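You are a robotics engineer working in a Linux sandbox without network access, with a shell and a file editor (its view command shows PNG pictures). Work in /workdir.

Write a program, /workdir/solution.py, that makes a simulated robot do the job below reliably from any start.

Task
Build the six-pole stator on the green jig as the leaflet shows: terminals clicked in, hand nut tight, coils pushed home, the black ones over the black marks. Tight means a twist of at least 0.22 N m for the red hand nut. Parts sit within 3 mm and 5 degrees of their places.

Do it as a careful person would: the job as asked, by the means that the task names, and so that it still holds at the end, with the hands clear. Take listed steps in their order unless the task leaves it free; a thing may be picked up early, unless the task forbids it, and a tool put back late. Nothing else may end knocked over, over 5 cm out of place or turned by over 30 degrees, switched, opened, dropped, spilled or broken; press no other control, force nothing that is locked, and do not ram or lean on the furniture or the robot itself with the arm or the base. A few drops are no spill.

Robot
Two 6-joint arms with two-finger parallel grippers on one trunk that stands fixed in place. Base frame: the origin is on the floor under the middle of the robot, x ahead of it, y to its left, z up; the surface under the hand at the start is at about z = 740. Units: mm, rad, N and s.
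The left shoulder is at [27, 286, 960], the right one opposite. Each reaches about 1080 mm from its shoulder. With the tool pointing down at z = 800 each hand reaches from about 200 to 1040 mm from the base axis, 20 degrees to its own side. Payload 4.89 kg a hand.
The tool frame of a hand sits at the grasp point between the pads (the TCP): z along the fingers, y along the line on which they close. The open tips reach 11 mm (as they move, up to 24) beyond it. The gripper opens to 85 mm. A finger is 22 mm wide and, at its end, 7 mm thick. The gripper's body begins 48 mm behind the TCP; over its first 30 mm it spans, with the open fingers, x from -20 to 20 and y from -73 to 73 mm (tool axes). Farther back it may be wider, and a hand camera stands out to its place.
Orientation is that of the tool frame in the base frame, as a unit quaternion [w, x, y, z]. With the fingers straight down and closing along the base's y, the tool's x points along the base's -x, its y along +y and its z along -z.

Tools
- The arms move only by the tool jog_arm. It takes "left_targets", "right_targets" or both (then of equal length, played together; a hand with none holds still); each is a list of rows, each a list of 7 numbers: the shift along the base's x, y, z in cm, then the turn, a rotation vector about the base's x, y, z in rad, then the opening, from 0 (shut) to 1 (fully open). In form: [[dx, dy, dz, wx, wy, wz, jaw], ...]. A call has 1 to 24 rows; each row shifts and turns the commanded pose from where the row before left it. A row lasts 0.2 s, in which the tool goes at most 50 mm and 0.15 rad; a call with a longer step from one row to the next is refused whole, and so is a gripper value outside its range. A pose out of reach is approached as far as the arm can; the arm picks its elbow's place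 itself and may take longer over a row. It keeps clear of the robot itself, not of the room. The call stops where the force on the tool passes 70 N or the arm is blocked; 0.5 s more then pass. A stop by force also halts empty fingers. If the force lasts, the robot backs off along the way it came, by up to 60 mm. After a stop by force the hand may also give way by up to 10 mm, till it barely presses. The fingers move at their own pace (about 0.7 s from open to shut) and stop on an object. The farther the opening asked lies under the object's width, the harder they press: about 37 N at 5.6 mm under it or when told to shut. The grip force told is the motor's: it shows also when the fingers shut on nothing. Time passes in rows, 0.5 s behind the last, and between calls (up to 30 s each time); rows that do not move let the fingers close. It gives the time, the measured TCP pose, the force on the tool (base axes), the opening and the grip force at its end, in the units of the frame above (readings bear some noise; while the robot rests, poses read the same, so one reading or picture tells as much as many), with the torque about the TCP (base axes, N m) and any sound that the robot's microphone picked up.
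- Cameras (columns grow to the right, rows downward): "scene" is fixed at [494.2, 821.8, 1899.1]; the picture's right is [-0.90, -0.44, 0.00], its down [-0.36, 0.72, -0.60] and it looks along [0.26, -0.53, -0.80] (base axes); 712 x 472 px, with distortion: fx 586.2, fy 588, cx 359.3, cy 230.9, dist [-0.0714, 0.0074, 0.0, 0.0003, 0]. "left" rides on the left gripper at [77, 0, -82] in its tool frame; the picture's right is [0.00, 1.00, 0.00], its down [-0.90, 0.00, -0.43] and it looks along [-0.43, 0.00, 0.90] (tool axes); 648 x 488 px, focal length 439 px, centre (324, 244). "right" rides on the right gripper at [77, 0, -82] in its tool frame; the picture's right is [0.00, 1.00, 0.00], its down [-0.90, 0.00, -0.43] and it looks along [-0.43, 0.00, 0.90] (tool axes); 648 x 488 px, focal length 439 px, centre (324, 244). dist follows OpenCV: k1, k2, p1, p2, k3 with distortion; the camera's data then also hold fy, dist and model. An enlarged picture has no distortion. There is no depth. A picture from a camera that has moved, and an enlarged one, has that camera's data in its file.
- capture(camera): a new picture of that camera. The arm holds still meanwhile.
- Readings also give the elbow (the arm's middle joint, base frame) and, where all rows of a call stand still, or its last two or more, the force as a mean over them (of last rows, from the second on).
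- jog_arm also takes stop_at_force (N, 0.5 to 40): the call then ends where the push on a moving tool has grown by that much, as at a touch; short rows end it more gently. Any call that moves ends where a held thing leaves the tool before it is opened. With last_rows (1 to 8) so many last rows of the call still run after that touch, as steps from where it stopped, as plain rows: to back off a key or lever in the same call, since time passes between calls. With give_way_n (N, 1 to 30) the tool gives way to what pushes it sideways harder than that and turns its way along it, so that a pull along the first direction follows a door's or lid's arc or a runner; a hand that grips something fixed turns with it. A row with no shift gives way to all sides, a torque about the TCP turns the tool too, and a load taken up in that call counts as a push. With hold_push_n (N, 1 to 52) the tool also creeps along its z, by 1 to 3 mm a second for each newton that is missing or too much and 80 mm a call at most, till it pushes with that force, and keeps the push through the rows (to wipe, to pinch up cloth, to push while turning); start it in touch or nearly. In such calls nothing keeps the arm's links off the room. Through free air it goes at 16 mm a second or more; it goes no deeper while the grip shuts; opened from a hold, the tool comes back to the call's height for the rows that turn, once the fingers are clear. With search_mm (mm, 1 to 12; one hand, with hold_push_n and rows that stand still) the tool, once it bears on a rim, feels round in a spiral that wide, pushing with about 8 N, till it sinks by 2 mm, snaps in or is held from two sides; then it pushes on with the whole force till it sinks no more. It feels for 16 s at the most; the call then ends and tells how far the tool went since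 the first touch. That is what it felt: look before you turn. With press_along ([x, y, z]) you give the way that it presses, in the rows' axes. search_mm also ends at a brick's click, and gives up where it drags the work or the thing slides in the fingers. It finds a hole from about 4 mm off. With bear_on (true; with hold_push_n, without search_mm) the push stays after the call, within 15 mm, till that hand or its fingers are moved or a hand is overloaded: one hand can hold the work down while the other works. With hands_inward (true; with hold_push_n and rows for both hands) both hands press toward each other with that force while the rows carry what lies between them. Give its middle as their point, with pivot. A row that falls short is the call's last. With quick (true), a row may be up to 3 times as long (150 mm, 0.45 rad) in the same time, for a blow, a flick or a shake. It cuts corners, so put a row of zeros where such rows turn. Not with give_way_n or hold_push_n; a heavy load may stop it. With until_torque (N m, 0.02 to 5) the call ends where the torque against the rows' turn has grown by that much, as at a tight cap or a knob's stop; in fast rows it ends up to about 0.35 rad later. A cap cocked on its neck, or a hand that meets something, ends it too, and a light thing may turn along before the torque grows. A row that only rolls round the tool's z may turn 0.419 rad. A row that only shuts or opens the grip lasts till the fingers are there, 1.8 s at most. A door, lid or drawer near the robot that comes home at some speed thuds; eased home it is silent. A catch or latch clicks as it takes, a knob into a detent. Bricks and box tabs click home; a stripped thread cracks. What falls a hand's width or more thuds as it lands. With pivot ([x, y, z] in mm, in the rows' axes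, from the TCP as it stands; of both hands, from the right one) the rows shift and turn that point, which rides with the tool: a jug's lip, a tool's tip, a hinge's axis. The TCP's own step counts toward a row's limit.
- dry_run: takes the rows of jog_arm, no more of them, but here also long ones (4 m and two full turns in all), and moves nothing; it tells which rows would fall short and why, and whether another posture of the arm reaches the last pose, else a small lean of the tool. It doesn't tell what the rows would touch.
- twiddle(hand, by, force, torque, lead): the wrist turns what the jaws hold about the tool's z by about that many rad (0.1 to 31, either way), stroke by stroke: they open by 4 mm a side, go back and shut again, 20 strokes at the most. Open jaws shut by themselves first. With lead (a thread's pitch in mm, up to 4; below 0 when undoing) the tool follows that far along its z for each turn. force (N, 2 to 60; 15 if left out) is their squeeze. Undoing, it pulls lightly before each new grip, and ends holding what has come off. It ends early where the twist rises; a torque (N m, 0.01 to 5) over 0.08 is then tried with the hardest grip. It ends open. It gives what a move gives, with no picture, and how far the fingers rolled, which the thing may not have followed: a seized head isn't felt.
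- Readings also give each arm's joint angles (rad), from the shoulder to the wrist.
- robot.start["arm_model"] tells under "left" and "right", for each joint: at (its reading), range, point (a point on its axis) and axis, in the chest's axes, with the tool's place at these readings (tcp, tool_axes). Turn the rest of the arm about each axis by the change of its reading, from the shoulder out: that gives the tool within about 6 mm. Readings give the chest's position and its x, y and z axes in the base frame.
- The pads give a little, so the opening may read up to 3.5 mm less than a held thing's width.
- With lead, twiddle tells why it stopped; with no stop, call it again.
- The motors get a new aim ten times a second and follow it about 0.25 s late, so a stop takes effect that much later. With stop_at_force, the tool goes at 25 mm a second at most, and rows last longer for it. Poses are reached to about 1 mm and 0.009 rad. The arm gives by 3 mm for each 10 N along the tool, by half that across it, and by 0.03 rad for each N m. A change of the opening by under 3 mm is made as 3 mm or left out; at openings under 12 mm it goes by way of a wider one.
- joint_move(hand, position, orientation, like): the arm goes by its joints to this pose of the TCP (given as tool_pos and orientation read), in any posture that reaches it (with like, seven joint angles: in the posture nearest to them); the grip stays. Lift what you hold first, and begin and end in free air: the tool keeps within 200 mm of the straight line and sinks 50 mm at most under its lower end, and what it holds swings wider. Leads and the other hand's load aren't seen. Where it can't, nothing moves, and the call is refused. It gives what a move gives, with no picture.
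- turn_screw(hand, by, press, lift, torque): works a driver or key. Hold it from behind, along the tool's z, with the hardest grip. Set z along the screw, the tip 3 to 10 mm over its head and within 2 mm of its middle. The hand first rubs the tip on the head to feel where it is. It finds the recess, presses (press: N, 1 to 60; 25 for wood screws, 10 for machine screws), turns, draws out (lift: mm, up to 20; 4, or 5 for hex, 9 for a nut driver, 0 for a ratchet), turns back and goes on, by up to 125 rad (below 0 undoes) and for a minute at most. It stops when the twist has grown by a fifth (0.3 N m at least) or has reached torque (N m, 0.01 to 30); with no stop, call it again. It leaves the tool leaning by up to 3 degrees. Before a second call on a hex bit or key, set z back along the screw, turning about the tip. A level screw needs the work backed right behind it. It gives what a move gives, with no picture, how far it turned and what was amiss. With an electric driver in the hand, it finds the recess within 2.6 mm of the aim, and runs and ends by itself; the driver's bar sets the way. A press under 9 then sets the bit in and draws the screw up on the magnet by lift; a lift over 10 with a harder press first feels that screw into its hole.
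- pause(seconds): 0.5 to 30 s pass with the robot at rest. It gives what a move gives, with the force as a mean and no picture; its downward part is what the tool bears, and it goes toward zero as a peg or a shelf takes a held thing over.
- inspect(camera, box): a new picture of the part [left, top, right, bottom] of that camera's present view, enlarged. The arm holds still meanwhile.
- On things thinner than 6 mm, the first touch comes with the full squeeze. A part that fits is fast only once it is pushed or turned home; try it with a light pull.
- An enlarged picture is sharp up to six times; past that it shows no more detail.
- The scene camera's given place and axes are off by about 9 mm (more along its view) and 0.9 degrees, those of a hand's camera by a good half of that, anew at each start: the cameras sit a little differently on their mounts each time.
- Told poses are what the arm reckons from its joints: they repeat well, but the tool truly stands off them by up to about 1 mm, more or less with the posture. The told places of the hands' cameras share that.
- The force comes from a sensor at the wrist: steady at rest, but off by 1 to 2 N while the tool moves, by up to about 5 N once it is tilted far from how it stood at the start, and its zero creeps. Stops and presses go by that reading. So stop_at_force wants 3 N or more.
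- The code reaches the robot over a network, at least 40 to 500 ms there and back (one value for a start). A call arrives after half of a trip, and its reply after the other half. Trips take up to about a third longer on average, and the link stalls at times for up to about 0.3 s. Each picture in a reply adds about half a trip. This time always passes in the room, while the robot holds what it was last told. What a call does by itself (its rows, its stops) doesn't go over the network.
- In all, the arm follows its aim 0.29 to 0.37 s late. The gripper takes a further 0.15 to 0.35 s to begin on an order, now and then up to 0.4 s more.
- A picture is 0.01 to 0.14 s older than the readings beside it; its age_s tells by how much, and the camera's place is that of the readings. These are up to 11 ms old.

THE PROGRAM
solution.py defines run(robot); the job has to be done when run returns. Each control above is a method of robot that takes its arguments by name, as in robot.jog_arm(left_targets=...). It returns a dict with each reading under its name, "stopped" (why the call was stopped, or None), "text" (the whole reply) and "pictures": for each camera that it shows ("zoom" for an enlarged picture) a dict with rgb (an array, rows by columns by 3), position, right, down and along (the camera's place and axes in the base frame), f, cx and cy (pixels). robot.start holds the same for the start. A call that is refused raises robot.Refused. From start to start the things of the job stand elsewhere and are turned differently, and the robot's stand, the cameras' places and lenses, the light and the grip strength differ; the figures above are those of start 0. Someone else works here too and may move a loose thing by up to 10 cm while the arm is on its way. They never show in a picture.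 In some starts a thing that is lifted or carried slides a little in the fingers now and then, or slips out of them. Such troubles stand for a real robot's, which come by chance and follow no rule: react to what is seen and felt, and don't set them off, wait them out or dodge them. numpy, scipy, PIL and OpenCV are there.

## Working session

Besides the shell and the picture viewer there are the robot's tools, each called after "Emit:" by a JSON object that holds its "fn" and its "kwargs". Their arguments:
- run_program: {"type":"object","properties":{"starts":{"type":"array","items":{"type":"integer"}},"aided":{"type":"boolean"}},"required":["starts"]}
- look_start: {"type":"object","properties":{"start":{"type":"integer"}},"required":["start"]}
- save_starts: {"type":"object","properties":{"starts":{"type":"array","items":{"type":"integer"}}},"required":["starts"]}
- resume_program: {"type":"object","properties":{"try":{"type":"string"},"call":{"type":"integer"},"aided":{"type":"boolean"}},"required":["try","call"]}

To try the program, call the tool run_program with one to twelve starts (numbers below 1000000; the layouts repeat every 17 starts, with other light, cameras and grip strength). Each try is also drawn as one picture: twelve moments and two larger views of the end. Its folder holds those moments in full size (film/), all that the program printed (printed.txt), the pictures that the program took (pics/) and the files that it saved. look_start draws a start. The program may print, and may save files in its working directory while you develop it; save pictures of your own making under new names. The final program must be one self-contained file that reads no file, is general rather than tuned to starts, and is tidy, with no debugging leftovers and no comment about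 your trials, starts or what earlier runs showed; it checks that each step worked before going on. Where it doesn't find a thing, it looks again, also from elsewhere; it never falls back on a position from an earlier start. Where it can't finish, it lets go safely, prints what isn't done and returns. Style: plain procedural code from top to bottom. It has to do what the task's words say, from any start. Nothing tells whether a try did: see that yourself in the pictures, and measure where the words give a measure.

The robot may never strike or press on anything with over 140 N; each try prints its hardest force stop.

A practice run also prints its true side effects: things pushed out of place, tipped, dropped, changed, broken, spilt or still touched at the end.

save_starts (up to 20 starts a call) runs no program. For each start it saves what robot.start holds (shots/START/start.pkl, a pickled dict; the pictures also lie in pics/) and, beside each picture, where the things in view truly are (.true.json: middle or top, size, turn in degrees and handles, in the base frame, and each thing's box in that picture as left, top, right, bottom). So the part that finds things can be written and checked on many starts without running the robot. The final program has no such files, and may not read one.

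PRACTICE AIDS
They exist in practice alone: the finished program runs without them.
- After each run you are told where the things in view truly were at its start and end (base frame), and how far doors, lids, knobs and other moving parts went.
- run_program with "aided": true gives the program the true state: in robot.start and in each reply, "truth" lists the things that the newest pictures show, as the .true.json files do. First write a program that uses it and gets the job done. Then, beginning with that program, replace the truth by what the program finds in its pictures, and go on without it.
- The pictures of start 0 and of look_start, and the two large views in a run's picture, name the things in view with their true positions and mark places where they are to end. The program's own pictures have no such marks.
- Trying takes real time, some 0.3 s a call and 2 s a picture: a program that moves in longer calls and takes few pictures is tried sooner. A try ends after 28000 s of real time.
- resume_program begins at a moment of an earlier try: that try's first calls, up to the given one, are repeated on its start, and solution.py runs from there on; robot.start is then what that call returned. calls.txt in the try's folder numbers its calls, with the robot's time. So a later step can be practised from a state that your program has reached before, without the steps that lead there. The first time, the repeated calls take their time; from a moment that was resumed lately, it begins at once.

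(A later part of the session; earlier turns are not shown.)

```bash
cd /workdir && cat src/h_handle.py
```

```text
# ----------------------------------------------------------------------------
# Picking up, handing over and setting down. A hold names a hand, its grip,
# the opening that it needs and the pose T of the part.
# ----------------------------------------------------------------------------

def holding(hold):
    width = hold["grip"]["width"]
    return arms[hold["hand"]]["hold"] is not None and width - 5.5 < opening_of(hold["hand"]) < width + 3


def grasp(hold):
    arms[hold["hand"]]["hold"] = hold
    set_opening(hold["hand"], 0)
    return holding(hold)


def release(hand, opening):
    arms[hand]["hold"] = None
    set_opening(hand, opening)


def feel_to(hand, waypoints, force=5.0, step=1.5):
    """Moves slowly until it feels this force. Returns how far it stays short of the last waypoint."""
    way = unit((waypoints[-1] - (waypoints[-2] if len(waypoints) > 1 else arms[hand]["aim"]))[:3, 3])
    jog(hand, waypoints, step=step, stop_at_force=force)
    return (waypoints[-1] - tool_pose(hand))[:3, 3] @ way


def last_look(hand, kind, T):
    """The part's pose as the hand sees it from close by, unless the work hides it; None if it has gone."""
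    view = look(hand, place(T, MIDDLES[kind]), SIZES[kind] + 6)
    sync(hand)
    if in_sight(dict(kind=kind, T=T), view["T"][:3, 3]) < 0.5:
        return T
    T, share = best_of(fit([view], SHAPES[kind], T, (2, 2, 0.3, 0.003, 0.003, 0.05), reach, cover_slabs())
                       for reach in ((0.9, 0.6, 0.4, 0.3), (2.0, 1.2, 0.7, 0.4, 0.3)))
    return T if share > 0.5 else None


def let_go(hold):
    release(hold["hand"], hold["opening"])
    move_by(hold["hand"], hold["back"])
    sync(hold["hand"])


def lift(hold):
    """Grips what lies between the fingers and lifts it. Lets go of it, where it was, if that fails."""
    hand, start = hold["hand"], arms[hold["hand"]]["aim"]
    if grasp(hold) and feel_to(hand, [shifted(start, hold["back"])], 15.0, 5.0) < 5 and holding(hold):
        return True
    if arms[hand]["hold"] and gap(start, arms[hand]["aim"])[0] > 1:
        feel_to(hand, [start], step=2.0)
    let_go(hold)
    return False


def pick_up(part, hold):
    """Comes down on the part, grips and lifts it. Returns whether the hand holds it."""
    hand, G, back = hold["hand"], hold["grip"]["G"], hold["back"]
    T = shifted(hold["T"], 0.5 * part["rise"] * Z)
    forget(part)
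    cell["lead"] = middle_of(part)
    cell["failed"].append(T @ G)
    T = last_look(hand, part["kind"], T) if travel(hand, shifted(T @ G, back), hold["opening"]) else None
    if T is None:
        return False
    short = feel_to(hand, [shifted(T @ G, 0.75 * back), T @ G], step=2.0)
    if short > 2.5:
        let_go(hold)
        return False
    if cell["reply"]["stopped"]:
        move_by(hand, 0.8 * unit(back))
    if not lift(hold):
        return False
    cell.update(lead=None, failed=cell["failed"][:-1])
    return True


def nudge(part, push):
    """Pushes a part, which can't be gripped where it lies, with the fingertips."""
    hand, T, back = push["hand"], push["T"], push["back"]
    forget(part)
    cell["lead"] = middle_of(part) + push["push"]
    cell["failed"].append(T)
    if travel(hand, shifted(T, back), push["opening"]):
        if feel_to(hand, [T], 4.0, 2.0) < 4:
            feel_to(hand, [shifted(arms[hand]["aim"], push["push"] + 0.5 * Z)], 10.0, 2.0)
        feel_to(hand, [shifted(arms[hand]["aim"], back)], 15.0, 5.0)


def held_pose(view, kind, G):
    """Where the view shows the part in the fingers, and how well; it may have slid or swung between the pads."""
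    def fitted(T, reach):
        return fit([view], SHAPES[kind], T, (2.0, 0.4, 1.5, 0.02, 0.08, 0.03), reach, work_slabs(), view["tool"][:3, :3])

    T, fine = view["tool"] @ inverse(G), (0.9, 0.6, 0.4, 0.3)
    best = best_of(fitted(T, reach) for reach in (fine, (2.0, 1.2, *fine[1:])))
    pads = view["tool"] @ pose((0, 0, tip_reach(opening_of(view["hand"])) - 3))
    for enough, span, slides, swings in ((0.88, 3, range(-2, 4), [0]), (0.85, 12, range(0, 16), [0]),
                                         (0.8, 12, range(0, 14, 2), range(-50, 51, 4))):
        if best[1] < enough:
            guesses = [pads @ pose((0, 0, z), turn(a * DEG * Y)) @ inverse(pads) @ T for a in swings for z in slides]
            results = seek(view, SHAPES[kind], guesses, span, min(0.45, SIZES[kind] / 25), work_slabs(), pads[:3, 2])
            rival = best_of(fitted(P, fine) for _, P in results[:6])
            best = rival if rival[1] > best[1] + 0.06 else best
    return best


def true_grip(hold, kind):
    """Looks at the part in the fingers. Returns the grip as it is, or None if the part doesn't show there."""
    hand, G = hold["hand"], hold["grip"]["G"]
    view = look(hand, place(tool_pose(hand) @ inverse(G), MIDDLES[kind]), SIZES[kind] + 8)
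    T, share = held_pose(view, kind, G)
    return inverse(T) @ view["tool"] if share > 0.5 else None


def set_down(kind, hold):
    """Carries the part to the hold's pose on the table and lets it go, unless it is lost on the way."""
    hand, G = hold["hand"], hold["grip"]["G"]
    if not travel(hand, shifted(hold["T"] @ G, HOVER * Z)) or not arms[hand]["hold"]:
        return
    seen = true_grip(hold, kind)
    T = hold["T"] @ G
    if seen is not None and gap(seen, G)[1] < 0.3 and reachable(hand, hold["T"] @ seen):
        T = hold["T"] @ seen
    sync(hand)
    feel_to(hand, [shifted(T, (HOVER - 8) * Z), shifted(T, (-1.0 if seen is not None else -8.0) * Z)], 4.0, 2.0)
    if arms[hand]["hold"]:
        let_go(hold)
        cell["parts"].append(dict(kind=kind, T=hold["T"], share=1.01))


def free_hands(kind):
    """Sets down what a hand still holds."""
    for hand in HANDS:
        for up in (SET_DOWN[kind] + [Z]) * 2:
            hold = arms[hand]["hold"]
            end = hold and best_hold(hand, kind, hold["grip"], set_down_poses(kind, up, free_spot(None)), surroundings(None, -3.0), 67)
            if end:
                set_down(kind, end)


def hand_over(kind, give, meeting, take):
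    """Passes the part from one hand to the other. Returns whether the other has it."""
    giver, taker = give["hand"], take["hand"]
    T, G = meeting["T"], meeting["grip"]["G"]
    arrived = travel(giver, T @ give["grip"]["G"], height=90.0)
    held = true_grip(give, kind) if arrived and holding(give) else None
    if held is None:
        return False
    T = tool_pose(giver) @ inverse(held)
    if not travel(taker, T @ G @ pose((0, 0, -60)), take["grip"]["width"] + 12) or not holding(give):
        return False
    fingers = finger_slabs(tool_pose(giver), opening_of(giver))
    for distance in (24, 10):
        jog(taker, [T @ G @ pose((0, 0, -distance))], step=10.0, rest=2)
        view = look(taker, place(T, MIDDLES[kind]), 18)
        guesses = [P for _, P in seek(view, SHAPES[kind], [T], 4, 0.3, fingers, T[:3, 2])]
        T, share = best_of(fit([view], SHAPES[kind], P, (1.5, 1.5, 1.5, 0.02, 0.02, 0.02), cover=fingers) for P in guesses + [T])
        sync(taker)
    taken = share > 0.5 and holding(give) and feel_to(taker, [T @ G @ pose((0, 0, -6)), T @ G]) < 2.0
    taken = taken and grasp(take)
    if taken:
        release(giver, give["grip"]["width"] + 10)
        move_by(giver, -50 * tool_pose(giver)[:3, 2])
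    else:
        release(taker, take["grip"]["width"] + 12)
        move_by(taker, -60 * tool_pose(taker)[:3, 2])
    return taken
```

```bash
cd /workdir && cat src/a_geom.py src/b_parts.py
```

```text
import functools
import itertools
import math

import cv2
import numpy as np
from scipy.ndimage import gaussian_filter
from scipy.optimize import least_squares
from scipy.spatial.transform import Rotation

# ----------------------------------------------------------------------------
# Poses are 4 x 4 matrices; lengths are in mm, angles in rad.
# ----------------------------------------------------------------------------

X, Y, Z = np.eye(3)
DOWN = np.diag([-1.0, 1.0, -1.0])
DEG = math.pi / 180


def dot(a, b):
    return np.einsum("...i,...i->...", a, b)


def unit(v):
    v = np.asarray(v, float)
    return v / np.sqrt(dot(v, v) + 1e-24)[..., None]


def turn(vector):
    return cv2.Rodrigues(np.asarray(vector, float))[0]


def turn_of(R):
    return Rotation.from_matrix(R).as_rotvec()


def turn_between(a, b):
    """The smallest rotation that takes direction a to direction b."""
    axis = np.cross(a, b)
    if np.linalg.norm(axis) < 1e-6 and a @ b < 0:
        return turn(math.pi * unit(np.cross(a, X if abs(a[0]) < 0.7 else Y)))
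    return turn(unit(axis) * math.atan2(np.linalg.norm(axis), a @ b))


def pose(p=(0, 0, 0), R=None):
    T = np.eye(4)
    T[:3, 3] = p
    if R is not None:
        T[:3, :3] = R
    return T


def spin(angle):
    return pose(R=turn(angle * Z))


def inverse(T):
    return np.linalg.inv(T)


def place(T, points):
    return np.asarray(points, float) @ T[:3, :3].T + T[:3, 3]


def shifted(T, by):
    return pose(T[:3, 3] + by, T[:3, :3])


def gap(A, B):
    """Distance and angle between two poses."""
    return np.linalg.norm(A[:3, 3] - B[:3, 3]), np.linalg.norm(turn_of(A[:3, :3].T @ B[:3, :3]))


def wrap(angle, period=2 * math.pi):
    return (angle + period / 2) % period - period / 2


def heading(angle):
    return np.array([math.cos(angle), math.sin(angle), 0.0])


# ----------------------------------------------------------------------------
# Shapes. A shape holds points on its edges, for matching with pictures, and
# slabs (outlines with a thickness), for hidden lines and clearances.
# ----------------------------------------------------------------------------

GRID = 0.25
PROBES = np.linspace(0.01, 0.99, 12)[:, None]


def circle(radius, at=(0, 0)):
    a = np.linspace(0, 2 * math.pi, 48 if radius > 6 else 32, endpoint=False)
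    return np.c_[at[0] + radius * np.cos(a), at[1] + radius * np.sin(a)]


def rectangle(x0, x1, y0, y1):
    return np.array([[x0, y0], [x1, y0], [x1, y1], [x0, y1]], float)


def turned(outline, angle):
    return np.asarray(outline, float) @ turn(angle * Z)[:2, :2].T


def edge_points(a, b, side1, side2, spacing=1.0):
    """Rows of point, tangent and the two faces' normals along the edges from a to b."""
    rows = []
    for p, q, n1, n2 in zip(a, b, side1, side2):
        count = max(1, round(np.linalg.norm(q - p) / spacing))
        along = (np.arange(count)[:, None] + 0.5) / count
        rows.append(np.c_[p + along * (q - p), np.tile(np.r_[unit(q - p), n1, n2], (count, 1))])
    return np.vstack(rows)


def skin(rings, ends=(-1, 1), spacing=1.0):
    """Edges of the surface through (outline, z) rings; ends are the end faces' normals, 0 for none."""
    rings = [np.c_[outline, np.full(len(outline), z)] for outline, z in rings]
    faces = [unit(np.cross(np.roll(a + b, -1, 0) - a - b, b - a)) for a, b in zip(rings, rings[1:])]
    sides = [np.tile(ends[0] * Z, (len(rings[0]), 1))] + faces + [np.tile(ends[1] * Z, (len(rings[0]), 1))]
    rows = [edge_points(ring, np.roll(ring, -1, 0), sides[k], sides[k + 1], spacing)
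            for k, ring in enumerate(rings) if sides[k].any() and sides[k + 1].any()]
    rows += [edge_points(a, b, np.roll(face, 1, 0), face, spacing)
             for a, b, face in zip(rings, rings[1:], faces) if abs(a[0, 2] - b[0, 2]) > 0.7]
    return np.vstack(rows)


def slab(outline, z0, z1, holes=()):
    """A solid as a map of the distance from its outline, between two heights."""
    corner = outline.min(0) - 12
    mask = np.zeros(np.ceil((outline.max(0) + 12 - corner) / GRID).astype(int)[::-1], np.uint8)
    for value, line in [(1, outline)] + [(0, hole) for hole in holes]:
        cv2.fillPoly(mask, [np.round((line - corner) / GRID * 16).astype(np.int32)], value, shift=4)
    distance = (cv2.distanceTransform(1 - mask, cv2.DIST_L2, 5) - cv2.distanceTransform(mask, cv2.DIST_L2, 5)) * GRID
    low, high = np.r_[outline.min(0), z0], np.r_[outline.max(0), z1]
    return dict(map=distance, corner=corner, low=low, high=high, back=np.eye(4),
                middle=(low + high) / 2, radius=np.linalg.norm(high - low) / 2)


def moved_slabs(slabs, T):
    back = inverse(T)
    return [dict(piece, back=piece["back"] @ back, middle=place(T, piece["middle"])) for piece in slabs]


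def prism(outline, z0, z1, holes=(), spacing=1.0):
    edges = [skin([(outline, z0), (outline, z1)], spacing=spacing)]
    edges += [skin([(hole[::-1], z0), (hole[::-1], z1)], spacing=min(spacing, 1.0)) for hole in holes]
    return dict(edges=np.vstack(edges), slabs=[slab(outline, z0, z1, holes)])


def lathe(profile, spacing=1.0):
    """A turned part from its (radius, z) profile, bottom to top."""
    unit_circle = circle(max(r for r, _ in profile)) / max(r for r, _ in profile)
    slabs = [slab(circle(min(r0, r1)), z0, z1) for (r0, z0), (r1, z1) in zip(profile, profile[1:]) if z1 > z0]
    return dict(edges=skin([(r * unit_circle, z) for r, z in profile], spacing=spacing), slabs=slabs)


def marking(outline, z, spacing=1.0):
    ring = np.c_[outline, np.full(len(outline), z)]
    up = np.tile(Z, (len(ring), 1))
    return dict(edges=edge_points(ring, np.roll(ring, -1, 0), up, up, spacing), slabs=[])


def moved(shape, T):
    edges = (shape["edges"].reshape(-1, 4, 3) @ T[:3, :3].T).reshape(-1, 12)
    edges[:, :3] += T[:3, 3]
    return dict(edges=edges, slabs=moved_slabs(shape["slabs"], T))


def joined(*shapes):
    return dict(edges=np.vstack([s["edges"] for s in shapes]), slabs=[b for s in shapes for b in s["slabs"]])


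def outline_distance(piece, x, y):
    """Distance of points, in the slab's frame, from its outline; below zero inside."""
    rows, columns = piece["map"].shape
    u, v = (x - piece["corner"][0]) / GRID + 0.5, (y - piece["corner"][1]) / GRID + 0.5
    inner_u, inner_v = np.minimum(np.maximum(u, 0), columns - 1), np.minimum(np.maximum(v, 0), rows - 1)
    return piece["map"][inner_v.astype(int), inner_u.astype(int)] + GRID * np.hypot(u - inner_u, v - inner_v)


def body_points(slabs, spacing):
    """Points on a grid that fill the slabs."""
    found = []
    for piece in slabs:
        axes = [np.linspace(a, b, 2 * math.ceil((b - a) / spacing) + 1)[1::2] for a, b in zip(piece["low"], piece["high"])]
        points = np.stack(np.meshgrid(*axes), -1).reshape(-1, 3)
        found.append(place(inverse(piece["back"]), points[outline_distance(piece, points[:, 0], points[:, 1]) < 0]))
    return np.vstack(found)


def clearance(slabs, points, enough=20.0):
    """The least distance of the points from the slabs, up to enough; below zero if one lies inside."""
    least = enough
    points = np.ascontiguousarray(points.T)
    low, high = points.min(1), points.max(1)
    for piece in slabs:
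        if math.dist(piece["middle"], np.minimum(np.maximum(piece["middle"], low), high)) > piece["radius"] + least:
            continue
        local = piece["back"][:3, :3] @ points + piece["back"][:3, 3:]
        beyond = np.maximum(piece["low"][:, None] - local, local - piece["high"][:, None])
        near = beyond.max(0) < least
        if near.any():
            across, along = outline_distance(piece, local[0, near], local[1, near]), beyond[2, near]
            outside = np.hypot(np.maximum(across, 0), np.maximum(along, 0))
            least = min(least, (outside + np.minimum(np.maximum(across, along), 0)).min())
    return least


def hidden(slabs, points, eye, margin=0.0):
    """Which points have a slab between them and the eye."""
    covered = np.zeros(len(points), bool)
    if not len(points) or not slabs:
        return covered
    points = np.ascontiguousarray(points.T)
    middle = points.mean(1)
    spread, sight = np.linalg.norm(points - middle[:, None], axis=0).max(), eye - middle
    aside = np.array([piece["middle"] for piece in slabs]) - middle
    aside -= np.clip(aside @ sight / (sight @ sight), 0, 1)[:, None] * sight
    for piece, distance in zip(slabs, np.linalg.norm(aside, axis=1)):
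        if distance > piece["radius"] + spread + margin:
            continue
        start = piece["back"][:3, :3] @ points + piece["back"][:3, 3:]
        ray = place(piece["back"], eye)[:, None] - start + 1e-9
        a, b = (piece["low"][:, None] - margin - start) / ray, (piece["high"][:, None] + margin - start) / ray
        enter, leave = np.maximum(np.minimum(a, b).max(0), 0), np.minimum(np.maximum(a, b).min(0), 1)
        cut = np.flatnonzero((leave > enter) & ~covered)
        if len(cut):
            steps = enter[cut] + (leave - enter)[cut] * PROBES
            x, y = start[:2, None, cut] + steps * ray[:2, None, cut]
            covered[cut] = (outline_distance(piece, x, y) < margin - 0.3).any(0)
    return covered


# ----------------------------------------------------------------------------
# The parts, the jig and the gripper. In the jig's frame the origin lies on the
# seat of the first pack, the black marks along x and the key along -y.
# ----------------------------------------------------------------------------

PACK_HEIGHT, PLATE_HEIGHT, COLLAR_HEIGHT, NUT_HEIGHT = 4.6, 6.0, 20.0, 21.0
STACK_TOP = 3 * PACK_HEIGHT
PLATE_TOP = STACK_TOP + PLATE_HEIGHT
COLLAR_TOP = PLATE_TOP + COLLAR_HEIGHT
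JIG_HEIGHT, JIG_BASE, MANDREL_TOP, STUD_TOP = 40.0, -28.0, 19.7, 53.6
PEDESTAL_HEIGHT = 14.0
RIVET_HOLES = [21.2 * heading(a * DEG) for a in (90, 210, 330)]
TERMINAL_HOLES = [21.3 * heading(a * DEG) for a in (30, 150, 270)]


def keyed_bore():
    a = np.linspace(-80 * DEG, 260 * DEG, 46)
    return np.vstack([13.9 * np.c_[np.cos(a), np.sin(a)], [[-2.45, -16.7], [2.45, -16.7]]])


def rounded(half_width, half_height, radius):
    return np.array([[sx * (half_width - radius) + radius * math.cos(a), sy * (half_height - radius) + radius * math.sin(a)]
                     for k, (sx, sy) in enumerate([(1, 1), (-1, 1), (-1, -1), (1, -1)])
                     for a in (np.linspace(0, 90, 5) + 90 * k) * DEG])


def sixfold(sector):
    return np.vstack([turned(sector, k * 60 * DEG) for k in range(6)])


def pack_shape():
    pole = [[28, -6], [50.5, -6], [53, -4.5], [53, 4.5], [50.5, 6], [28, 6], [28, 16.17]]
    return prism(sixfold(pole), 0, PACK_HEIGHT, [keyed_bore()] + [circle(3.0, at) for at in RIVET_HOLES])


def plate_shape():
    holes = [keyed_bore()] + [circle(5.2, at) for at in RIVET_HOLES] + [circle(2.0, at) for at in TERMINAL_HOLES]
    return prism(circle(27.5), 0, PLATE_HEIGHT, holes, 0.7)


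def nut_shape(radius=18.5, flute_at=21.4, flute=6.4):
    lobe = 30 * DEG - math.acos((radius ** 2 + flute_at ** 2 - flute ** 2) / (2 * radius * flute_at))
    half = math.acos((flute ** 2 + flute_at ** 2 - radius ** 2) / (2 * flute * flute_at))
    sector = [radius * heading(a) for a in np.linspace(-lobe, lobe, 5)]
    sector += [flute_at * heading(30 * DEG) - flute * heading(30 * DEG + a) for a in np.linspace(half, -half, 9)[1:-1]]
    return joined(prism(sixfold(np.array(sector)[:, :2]), 7, NUT_HEIGHT, [circle(4.35)], 0.7),
                  prism(circle(10.0), 0, 7, [circle(3.6)], 0.7))


def coil_shape():
    """The window runs along x; the flanges' long sides stand along z."""
    flange, winding, window = rounded(13.45, 14.5, 2.0), rounded(12.4, 13.6, 4.7), [rectangle(-7.35, 7.35, -8.45, 8.45)]
    core = dict(edges=skin([(winding, -8.4), (winding, 8.4)], (1, -1), 0.7), slabs=[slab(winding, -8.4, 8.4)])
    return moved(joined(prism(flange, -10, -8.4, window, 0.7), prism(flange, 8.4, 10, window, 0.7), core),
                 pose(R=np.array([Y, Z, X]).T))


def jig_shape():
    marks = [marking(side * outline, JIG_BASE + 0.3) for side in (1, -1)
             for outline in (rectangle(43.77, 71.58, -12.12, 12.12), rectangle(46.7, 68.66, -8.4, 8.4))]
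    holes = [marking(circle(3.2, at), 0) for at in RIVET_HOLES]
    base = dict(edges=np.zeros((0, 12)), slabs=[slab(rectangle(-75, 75, -75, 75), -JIG_HEIGHT, JIG_BASE)])
    return joined(base, *marks, *holes, lathe([(26.87, JIG_BASE + 0.3), (26.87, 0)]),
                  lathe([(13.6, 0), (13.6, 16.95), (11.2, MANDREL_TOP)]), prism(rectangle(-2, 2, -16.2, -13), 0, 15.4),
                  lathe([(3.95, MANDREL_TOP), (3.95, 51.6), (3.0, STUD_TOP)]))


def leaflet_shape():
    """The origin lies on the table under the middle of the leaflet's foot; it leans toward x."""
    prints = [rectangle(86.5, 155.5, 10, 78.5), np.array([[-15.5, 11], [8.5, 65], [-59.5, 84], [-87.5, 29.5]])]
    sheet = joined(*[marking(outline, 0, 3.0) for outline in prints + [rectangle(-210, 210, 0, 297)]])
    sheet["slabs"] = [slab(rectangle(-210, 210, 0, 297), -150, -0.5)]
    return moved(sheet, pose((0, 0, 5), turn(-90 * DEG * Z) @ turn(60 * DEG * X)))


def rack_shape():
    screws = [dict(edges=np.zeros((0, 12)), slabs=[slab(circle(5, (x, y)), 5, 7.5)]) for x in (-20, 20) for y in (-41, 41)]
    return joined(prism(rectangle(-28, 28, -49, 49), 0, 5), prism(rectangle(-11, 11, -49, 49), 5, 12.5), *screws,
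                  *[marking(circle(2.6, (0, y)), 12.5) for y in (-36, 0, 36)])


JIG, LEAFLET, RACK = jig_shape(), leaflet_shape(), rack_shape()
PEDESTAL = lathe([(22, 0), (22, PEDESTAL_HEIGHT), (12, PEDESTAL_HEIGHT), (12, 19), (5, 19), (5, 22)])
MARKS = [slab(side * rectangle(44, 71, -12, 12), JIG_BASE, JIG_BASE + 0.2) for side in (1, -1)]
KEYWAY = marking(keyed_bore()[[-3, -2, -1, 0]], 0, 0.3)
SHAPES = {
    "pack": pack_shape(),
    "rivet": lathe([(1.35, 0), (2.5, 3), (2.5, 20), (4.7, 20), (4.7, 23.4), (4.1, 24)], 0.4),
    "plate": plate_shape(),
    "terminal": lathe([(0.8, 0), (1.76, 1.8), (1.76, 5), (4.4, 5), (4.4, 14), (3, 14), (3, 17), (4.4, 17), (4.4, 19)], 0.4),
    "collar": prism(circle(16.0), 0, COLLAR_HEIGHT, [circle(4.75)], 0.7),
    "nut": nut_shape(),
    "black coil": coil_shape(),
    "copper coil": coil_shape(),
}

# How each part can lie: its direction that points up, and the turn after which it looks the same.
COIL_RESTS = [(Z, 180), (Y, 180), (X, 180)]
RESTS = {
    "pack": [(Z, 60)],
    "rivet": [(Z, 0), (unit([1, 0, 0.15]), 360), (-Z, 0)],
    "plate": [(Z, 120)],
    "terminal": [(X, 360), (-Z, 0)],
    "collar": [(Z, 0), (X, 180)],
    "nut": [(Z, 60), (-Z, 60), (Y, 360)],
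    "black coil": COIL_RESTS,
    "copper coil": COIL_RESTS,
}
POINTS = {kind: shape["edges"][:, :3].copy() for kind, shape in SHAPES.items()}
MIDDLES = {kind: (points.min(0) + points.max(0)) / 2 for kind, points in POINTS.items()}
SIZES = {kind: np.linalg.norm(points - MIDDLES[kind], axis=1).max() for kind, points in POINTS.items()}


def resting(kind, up, yaw=0.0, at=(0, 0, 0)):
    """The pose of a part that lies with this side up, its middle over a point of a level surface."""
    T = spin(yaw) @ pose(R=turn_between(up, Z))
    return shifted(T, at - np.r_[place(T, MIDDLES[kind])[:2], (POINTS[kind] @ T[2, :3]).min()])


def block(x0, x1, y0, y1, z0, z1, spacing):
    """A box as a slab and as points on its faces."""
    axes = [np.linspace(a, b, math.ceil((b - a) / spacing) + 1) for a, b in ((x0, x1), (y0, y1), (z0, z1))]
    points = np.stack(np.meshgrid(*axes), -1).reshape(-1, 3)
    on_face = np.any(np.isclose(points, (x0, y0, z0)) | np.isclose(points, (x1, y1, z1)), axis=1)
    return slab(rectangle(x0, x1, y0, y1), z0, z1), points[on_face]


FINGER = [block(-11, 11, 0, 7, -37.5, 0, 2.8), block(-7.5, 7.5, 7, 14, -42, -5, 3.5),
          block(-14, 14, 0, 27, -58, -38, 5), block(-20, 20, 0, 45, -90, -58, 7)]
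HAND = [block(-20, 20, -60, 60, -78, -48, 7), block(-45, 45, -45, 45, -240, -78, 12),
        block(45, 98, -18, 18, -115, -68, 7)]


def tip_reach(opening):
    """How far the fingertips lie beyond the TCP at this opening."""
    return math.sqrt(57.15 ** 2 - (opening / 2 - 5.9) ** 2) - 32.9


def finger_frames(opening):
    return [spin(a) @ pose((0, opening / 2, tip_reach(opening))) for a in (0, math.pi)]


def finger_slabs(T, opening):
    return [piece for frame in finger_frames(opening) for piece in moved_slabs([piece for piece, _ in FINGER], T @ frame)]


@functools.lru_cache(maxsize=256)
def gripper_points(opening):
    return np.vstack([place(frame, points) for frame in finger_frames(opening) for _, points in FINGER]
                     + [points for _, points in HAND])
```

```bash
cd /workdir && cat src/c_fit.py src/d_arm.py
```

```text
# ----------------------------------------------------------------------------
# Matching shapes with pictures. A view is a picture with its camera's pose.
# ----------------------------------------------------------------------------

def project(view, points):
    """Pixel positions and depths of points."""
    local = place(inverse(view["T"]), points)
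    depth = np.maximum(local[..., 2], 1.0)
    return view["f"] * local[..., :2] / depth[..., None] + view["centre"], depth


def point_at(view, pixel, height):
    """Where the ray through a pixel meets a level plane."""
    ray = view["T"][:3, :3] @ np.r_[(np.asarray(pixel) - view["centre"]) / view["f"], 1.0]
    return view["T"][:3, 3] + ray * (height - view["T"][2, 3]) / min(ray[2], -1e-3)


def in_frame(view, pixels, border=3):
    u, v = pixels[..., 0], pixels[..., 1]
    return (np.minimum(u, view["rgb"].shape[1] - 1 - u) > border) & (np.minimum(v, view["rgb"].shape[0] - 1 - v) > border)


def visible_edges(view, shape, T, cover=(), most=600):
    """Points and tangents, in the shape's frame, of the edges that the view shows."""
    eye = place(inverse(T), view["T"][:3, 3])
    points, tangents, side1, side2 = shape["edges"].reshape(-1, 4, 3).transpose(1, 0, 2)
    rays = unit(eye - points)
    face1, face2, bend = dot(rays, side1), dot(rays, side2), dot(side1, side2)
    keep = (face1 * face2 < 0) | (((bend < 0.85) | (bend > 0.99999)) & (face1 > 0) & (face2 > 0))
    keep = np.flatnonzero(keep & (np.abs(dot(rays, tangents)) < 0.95))
    keep = keep[in_frame(view, project(view, place(T, points[keep]))[0])]
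    keep = keep[np.linspace(0, len(keep) - 1, min(len(keep), most)).astype(int)]
    keep = keep[~hidden(shape["slabs"], points[keep] + 0.25 * unit(side1[keep] + side2[keep]) + 0.3 * rays[keep], eye)]
    keep = keep[~hidden(view["fingers"] + list(cover), place(T, points[keep]), view["T"][:3, 3], 0.7)]
    return points[keep], tangents[keep]


def edge_normals(view, T, points, tangents):
    pixels, depth = project(view, place(T, points))
    along = unit(project(view, place(T, points + 0.1 * tangents))[0] - pixels)
    return pixels, np.c_[-along[:, 1], along[:, 0]], depth


def smooth_image(view):
    if "smooth" not in view:
        view["smooth"] = cv2.GaussianBlur(view["rgb"].astype(np.float32), (0, 0), 0.7)
    return view["smooth"]


def edge_offsets(view, pixels, normals, reach):
    """How far along each normal the likeliest edge lies, in pixels, and how sure it is (0 to 1)."""
    steps = np.arange(-math.ceil(reach) - 2, math.ceil(reach) + 2.1, 0.5)
    profile = 0
    for aside in (-1.5, 0.0, 1.5):
        spots = (pixels + aside * normals[:, ::-1] * [1, -1])[:, None] + steps[:, None] * normals[:, None]
        profile = profile + cv2.remap(smooth_image(view), spots.astype(np.float32), None, cv2.INTER_CUBIC,
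                                      borderMode=cv2.BORDER_REPLICATE) / 3
    change = profile[:, 3:] - profile[:, :-3]
    slope = np.sqrt(dot(change, change)) / 1.5
    middle = slope[:, 1:-1]
    at = (steps[3:] + steps[:-3])[1:-1] / 2
    peak = (middle >= slope[:, :-2]) & (middle > slope[:, 2:])
    merit = peak * np.sqrt(middle) * np.exp(-(at / reach) ** 2)
    best, row = merit.argmax(1), np.arange(len(pixels))
    before, here, after = slope[row, best], slope[row, best + 1], slope[row, best + 2]
    fraction = np.clip(0.5 * (before - after) / np.minimum(before - 2 * here + after, -1e-6), -0.5, 0.5)
    return at[best] + 0.5 * fraction, peak[row, best] * np.clip((here - 2.0) / 6.0, 0, 1)


def fit(views, shape, start, spread, reach=(2.0, 1.2, 0.7, 0.4, 0.3), cover=(), axes=None, most=600):
    """Pulls the shape's edges onto those in the views.

    spread tells how far the pose may leave start: three shifts and three turns, along axes.
    Returns the pose and the share of the visible edges that were found.
    """
    T, axes = start.copy(), np.eye(3) if axes is None else axes
    stiffness = np.diag(1 / np.asarray(spread, float) ** 2)
    share = 0.0
    for width in reach:
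        marks = []
        for view in views:
            points, tangents = visible_edges(view, shape, T, cover, most)
            if len(points) < 8:
                continue
            pixels, normals, depth = edge_normals(view, T, points, tangents)
            pixel_reach = max(1.6, width * view["f"] / np.median(depth))
            offsets, sure = edge_offsets(view, pixels, normals, pixel_reach)
            marks.append((view, points, normals, pixels + offsets[:, None] * normals, sure, pixel_reach))
        if not marks:
            return start, 0.0
        for _ in range(3):
            away = np.r_[(T[:3, 3] - start[:3, 3]) @ axes, turn_of(T[:3, :3] @ start[:3, :3].T) @ axes]
            left, right, found = stiffness.copy(), -stiffness @ away, []
            for view, points, normals, targets, sure, pixel_reach in marks:
                world = place(T, points)
                pixels, depth = project(view, world)
                miss = dot(targets - pixels, normals)
                slant = dot(view["centre"] - pixels, normals)
                pull = (np.c_[view["f"] * normals, slant] / depth[:, None]) @ view["T"][:3, :3].T
                rows = np.c_[pull @ axes, np.cross(world - T[:3, 3], pull) @ axes]
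                scale = max(0.5, 0.35 * pixel_reach)
                weight = 0.15 * sure / (1 + (miss / scale) ** 2) ** 2 / scale ** 2
                left += rows.T @ (rows * weight[:, None])
                right += rows.T @ (weight * miss)
                found.append((sure > 0.15) & (np.abs(miss) < np.maximum(0.9, 0.2 * view["f"] / depth)))
            step = np.linalg.solve(left, right)
            T = pose(T[:3, 3] + axes @ step[:3], turn(axes @ step[3:]) @ T[:3, :3])
        share = np.concatenate(found).sum() / max(40, sum(map(len, found)))
    return T, share


def edge_maps(view, scale):
    """For eight directions, how clearly an edge runs through each pixel of the shrunk picture."""
    if view.get("scale") != scale:
        small = cv2.resize(view["rgb"].astype(np.float32), None, fx=scale, fy=scale, interpolation=cv2.INTER_AREA)
        small = cv2.GaussianBlur(small, (0, 0), 0.6)
        dx, dy = cv2.Sobel(small, -1, 1, 0) / 8, cv2.Sobel(small, -1, 0, 1) / 8
        xx, xy, yy = dot(dx, dx), dot(dx, dy), dot(dy, dy)
        strength = np.sqrt(xx + yy)
        strength = np.maximum(strength - 2.0, 0) / (strength + 6.0)
        cosine, sine = (xx - yy) / (xx + yy + 1e-6), 2 * xy / (xx + yy + 1e-6)
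        agree = [0.5 + 0.5 * math.cos(a) * cosine + 0.5 * math.sin(a) * sine for a in np.arange(8) * math.pi / 4]
        view.update(scale=scale, maps=[cv2.GaussianBlur(strength * np.square(share * share), (0, 0), 0.6) for share in agree])
    return view["maps"]


def seek_scale(view, point, grain):
    """How much the picture may be shrunk for a pixel to span this grain at the point."""
    return min(1.0, round(project(view, point)[1] / view["f"] / grain, 2))


def seek(view, shape, guesses, span, grain=0.6, cover=(), plane=Z, peaks=1, scale=None):
    """Slides each guessed pose over the picture by up to span; returns (score, pose), best first."""
    scale = scale or seek_scale(view, guesses[0][:3, 3], grain)
    room = math.ceil(span * view["f"] / project(view, guesses[0][:3, 3])[1] * scale)
    padded = [cv2.copyMakeBorder(m, *[room + 1] * 4, cv2.BORDER_CONSTANT, value=0) for m in edge_maps(view, scale)]
    results = []
    for T in guesses:
        points, tangents = visible_edges(view, shape, T, cover, 240)
        if len(points) < 12:
            continue
        pixels, normals, _ = edge_normals(view, T, points, tangents)
        cells = np.round((pixels + 0.5) * scale + 0.5).astype(int)
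        kinds = np.round(np.arctan2(normals[:, 1], normals[:, 0]) * 8 / math.pi).astype(int) % 8
        total = np.zeros((2 * room + 1, 2 * room + 1), np.float32)
        for (u, v), k in zip(cells, kinds):
            total += padded[k][v:v + 2 * room + 1, u:u + 2 * room + 1]
        for _ in range(peaks):
            v, u = np.unravel_index(total.argmax(), total.shape)
            pixel = project(view, T[:3, 3])[0] + np.array([u - room, v - room]) / scale
            ray = view["T"][:3, :3] @ np.r_[(pixel - view["centre"]) / view["f"], 1.0]
            at = view["T"][:3, 3] + ray * ((T[:3, 3] - view["T"][:3, 3]) @ plane) / (ray @ plane)
            results.append((total[v, u] / (len(cells) + 10), pose(at, T[:3, :3])))
            cv2.circle(total, (int(u), int(v)), 12, 0, -1)
    return sorted(results, key=lambda result: -result[0])


def sweep(view, shape, guesses, grain, peaks):
    """Like seek, but over the whole view, which it redraws as seen from far above the shape's top."""
    top = place(guesses[0], shape["edges"][:, :3])[:, 2].max()
    middle = point_at(view, view["centre"], top)
    span = min(450.0, 0.9 * np.linalg.norm(middle - view["T"][:3, 3]))
    steps = np.arange(-span, span, grain)
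    points = middle + np.dstack([*np.meshgrid(steps, -steps), np.zeros((len(steps), len(steps)))])
    pixels, depth = project(view, points)
    blurred = cv2.GaussianBlur(view["rgb"], (0, 0), 0.4 * grain * view["f"] / np.median(depth))
    above = dict(rgb=cv2.remap(blurred, pixels.astype(np.float32), None, cv2.INTER_LINEAR, borderMode=cv2.BORDER_REPLICATE),
                 f=1e4 / grain, centre=np.full(2, span / grain), T=pose(middle + 1e4 * Z, turn(math.pi * X)), fingers=[])
    return seek(above, shape, [shifted(T, np.r_[middle[:2], 0]) for T in guesses], span, grain, peaks=peaks)


# ----------------------------------------------------------------------------
# Moving the arms and taking pictures.
# ----------------------------------------------------------------------------

HANDS = ("left", "right")
FULL_OPENING = 85.0
CAMERA_MOUNT = pose((77, 0, -82), np.array([Y, unit([-0.9023, 0, -0.431]), unit([-0.431, 0, 0.9023])]).T)
ROLL_LIMIT = 2.9
TRAVEL_HEIGHT = 125.0

cell = {}   # the robot, its last reply, the table's height, the jig's pose, what lies about and what has gone wrong
arms = {}   # for each hand: its build, its commanded pose and opening, its hold and its camera's corrections


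def set_up(robot):
    cell.update(robot=robot, reply=robot.start, table=740.0, jig=None, fixtures=[], parts=[], built=[],
                record=[], snaps=0, lead=None, failed=[])
    for hand in HANDS:
        model = robot.start["arm_model"][hand]
        points, axes = np.array(model["point"]), np.array(model["axis"])
        arms[hand] = dict(
            base=points[0] + robot.start["chest position"],
            span=sum(np.linalg.norm(np.cross(b - a, axes[1])) for a, b in (points[[1, 3]], points[[3, 4]])),
            offset=(points[6] - points[0]) @ axes[1], wrist=abs((points[6] - points[5]) @ axes[5]),
            length=abs((np.array(model["tcp"]) - points[5]) @ axes[6]),
            opening=FULL_OPENING, hold=None, parked=False, mount=np.eye(4), shift=np.zeros(3), bias=np.zeros(3))
        arms[hand]["aim"] = tool_pose(hand)


def other(hand):
    return HANDS[1 - HANDS.index(hand)]


def tool_pose(hand):
    w, x, y, z = cell["reply"][hand + "_orientation"]
    return pose(cell["reply"][hand + "_tool_pos"] + arms[hand]["bias"], Rotation.from_quat([x, y, z, w]).as_matrix())


def opening_of(hand):
    return cell["reply"][hand + "_opening"]


def force_on(hand):
    return np.array(cell["reply"][hand + "_contact_force"])


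def posture(hand, T):
    """At one pose or many: how far the arm is stretched (1 is straight), its wrist's roll and its forearm's end."""
    arm = arms[hand]
    wrist = T[..., :3, 3] - arm["length"] * T[..., :3, 2] - arm["base"]
    swing = np.arctan2(wrist[..., 1], wrist[..., 0]) - np.arcsin(
        arm["offset"] / np.maximum(np.hypot(wrist[..., 0], wrist[..., 1]), abs(arm["offset"])))
    side = np.stack([-np.sin(swing), np.cos(swing), 0 * swing], -1)
    ahead = unit(np.cross(T[..., :3, 2], side))
    forearm = wrist - arm["wrist"] * ahead - arm["offset"] * side
    roll = np.arctan2(dot(ahead, T[..., :3, 1]), -dot(ahead, T[..., :3, 0]))
    return np.linalg.norm(forearm, axis=-1) / arm["span"], roll, forearm + arm["base"]


def reachable(hand, T, most=0.985, roll_limit=ROLL_LIMIT):
    """Whether the arm can take the pose, or each of many, clear of the table and of where the other hand is parked."""
    stretch, roll, forearm = posture(hand, T)
    across = T[..., 1, 3] * np.sign(arms[other(hand)]["base"][1])
    return ((stretch > 0.3) & (stretch < most) & (np.abs(roll) < roll_limit)
            & (forearm[..., 2] > cell["table"] + 85) & (across < 80 + 0.4 * T[..., 0, 3]))


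def poses_between(hand, A, B, step):
    """Poses along the straight line, with the wrist rolling the way that its joint allows."""
    rolls = [posture(hand, T)[1] for T in (A, B)]
    first, last = [T[:3, :3] @ turn(-roll * Z) for T, roll in zip((A, B), rolls)]
    swing = turn_of(last @ first.T)
    count = max(1, math.ceil(gap(A, B)[0] / step), math.ceil((np.linalg.norm(swing) + abs(rolls[1] - rolls[0])) / 0.145))
    return [pose(A[:3, 3] + s * (B - A)[:3, 3], turn(s * swing) @ first @ turn((rolls[0] + s * (rolls[1] - rolls[0])) * Z))
            for s in np.arange(1, count + 1) / count]


def take_in(reply):
    """Keeps a reply, counts the snaps heard, and notes the place where a hand finds itself empty."""
    cell["reply"] = reply
    cell["snaps"] += "snap" in reply["text"] or "click" in reply["text"]
    if "left the tool" in (reply["stopped"] or ""):
        cell["reply"] = dict(cell["robot"].pause(seconds=1.0), stopped=reply["stopped"])
    for hand in HANDS:
        if arms[hand]["hold"] and opening_of(hand) < 0.8:
            arms[hand]["hold"], cell["lead"] = None, place(tool_pose(hand), (0, 0, 20))


def jog(hand, waypoints=(), opening=None, step=40.0, rest=1, **options):
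    """Moves through the waypoints and rests for some rows. Returns why it was stopped, if it was."""
    arm = arms[hand]
    if opening is not None:
        arm["opening"] = min(FULL_OPENING, max(0.0, opening))
    path = [arm["aim"]]
    for T in waypoints:
        if not np.allclose(path[-1], T):
            path += poses_between(hand, path[-1], T, step)
    path += [path[-1]] * rest
    for first in range(0, len(path) - 1, 24):
        piece = path[first:first + 25]
        rows = [[*((B - A)[:3, 3] / 10).tolist(), *turn_of(B[:3, :3] @ A[:3, :3].T).tolist(), arm["opening"] / FULL_OPENING]
                for A, B in zip(piece, piece[1:])]
        take_in(cell["robot"].jog_arm(**{hand + "_targets": rows}, **options))
        (distance, angle), load = gap(piece[-1], tool_pose(hand)), np.linalg.norm(force_on(hand))
        lost = distance > 1.3 + 0.7 * load or angle > 0.02 + 0.003 * load
        arm["aim"] = tool_pose(hand) if cell["reply"]["stopped"] or lost else piece[-1]
        if cell["reply"]["stopped"]:
            return cell["reply"]["stopped"]
    return None


def move_by(hand, by, step=10.0, **options):
    return jog(hand, [shifted(arms[hand]["aim"], by)], step=step, **options)


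def set_opening(hand, opening):
    return jog(hand, opening=opening, rest=1)


def sync(hand):
    """In free air, takes the measured pose as the one that further moves start from."""
    arms[hand]["aim"] = tool_pose(hand)


def lifted(T, height):
    """The pose, raised if need be until the gripper is this far over the table."""
    return shifted(T, max(0.0, cell["table"] + height - place(T, gripper_points(0.0))[:, 2].min()) * Z)


def room_at(T, opening=FULL_OPENING):
    return clearance(cell["fixtures"], place(T, gripper_points(opening)))


def travel(hand, T, opening=None, height=TRAVEL_HEIGHT):
    """Goes up, across and down to a pose in free air, round any fixture in the way. Returns whether it got there."""
    if not arms[other(hand)]["parked"] and not arms[other(hand)]["hold"] and not park(other(hand)):
        return False
    arms[hand]["parked"] = False
    start, end = lifted(arms[hand]["aim"], height), lifted(T, height)
    way = [start, end]
    if min(room_at(P) for P in poses_between(hand, start, end, 40.0)[::2]) < min(12, room_at(start) - 1, room_at(end) - 1):
        way = [start, shifted(start, -90 * X), shifted(end, -90 * X), end]
    jog(hand, way + [T], opening, rest=2)
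    sync(hand)
    return gap(T, tool_pose(hand))[0] < 6


def park(hand):
    """Takes the hand out of the other's way. Returns whether it got there."""
    T = pose((430, math.copysign(480, arms[hand]["base"][1]), cell["table"] + 270), DOWN)
    start = lifted(arms[hand]["aim"], TRAVEL_HEIGHT + 30)
    jog(hand, [start, shifted(start, -60 * unit((start[:3, 3] - arms[hand]["base"]) * [1, 1, 0])), T])
    sync(hand)
    arms[hand]["parked"] = gap(T, tool_pose(hand))[0] < 50
    return arms[hand]["parked"]


def camera_pose(hand, T):
    return T @ CAMERA_MOUNT @ arms[hand]["mount"]


def look(hand, point=None, radius=None):
    """A view from the hand's camera: whole, or enlarged to show this much about a point."""
    if point is None:
        picture = cell["robot"].capture(camera=hand)["pictures"][hand]
    else:
        whole = cell["robot"].start["pictures"][hand]
        size = np.array(whole["rgb"].shape[1::-1])
        now = dict(T=camera_pose(hand, tool_pose(hand)), f=whole["f"], centre=np.array([whole["cx"], whole["cy"]]))
        pixel, depth = project(now, point)
        half = size * np.clip(radius * whole["f"] / depth / size[1], 1 / 12, 0.49)
        middle = np.clip(pixel, half, size - half)
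        picture = cell["robot"].inspect(camera=hand, box=np.r_[middle - half, middle + half].tolist())["pictures"]["zoom"]
    axes = Rotation.from_matrix(np.array([picture["right"], picture["down"], picture["along"]]).T).as_matrix()
    tool = pose(picture["position"] + arms[hand]["shift"], axes) @ inverse(CAMERA_MOUNT)
    change = tool[:3, 3] - tool_pose(hand)[:3, 3]
    arms[hand]["bias"] = arms[hand]["bias"] + change
    arms[hand]["aim"] = shifted(arms[hand]["aim"], change)
    return dict(rgb=picture["rgb"], f=picture["f"], centre=np.array([picture["cx"], picture["cy"]]) - 0.5, hand=hand,
                tool=tool, T=camera_pose(hand, tool), fingers=finger_slabs(tool, opening_of(hand)))


def viewing_pose(hand, point, distance, roll=0.0, lean=0.0, swing=0.0):
    """A reachable pose that shows the point just above the picture's middle, leaning no more than it must."""
    toward = point - arms[hand]["base"]
    yaw = math.atan2(toward[1], toward[0]) + swing
    for tilt in np.arange(lean, 1.2, 0.1):
        R = turn(yaw * Z) @ turn(-tilt * Y) @ DOWN @ turn(roll * Z)
        T = pose(point - R @ place(CAMERA_MOUNT, distance * unit([0, -0.12, 1])), R)
        if reachable(hand, T, 0.97) and room_at(T) > 12:
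            return T
    return None
```

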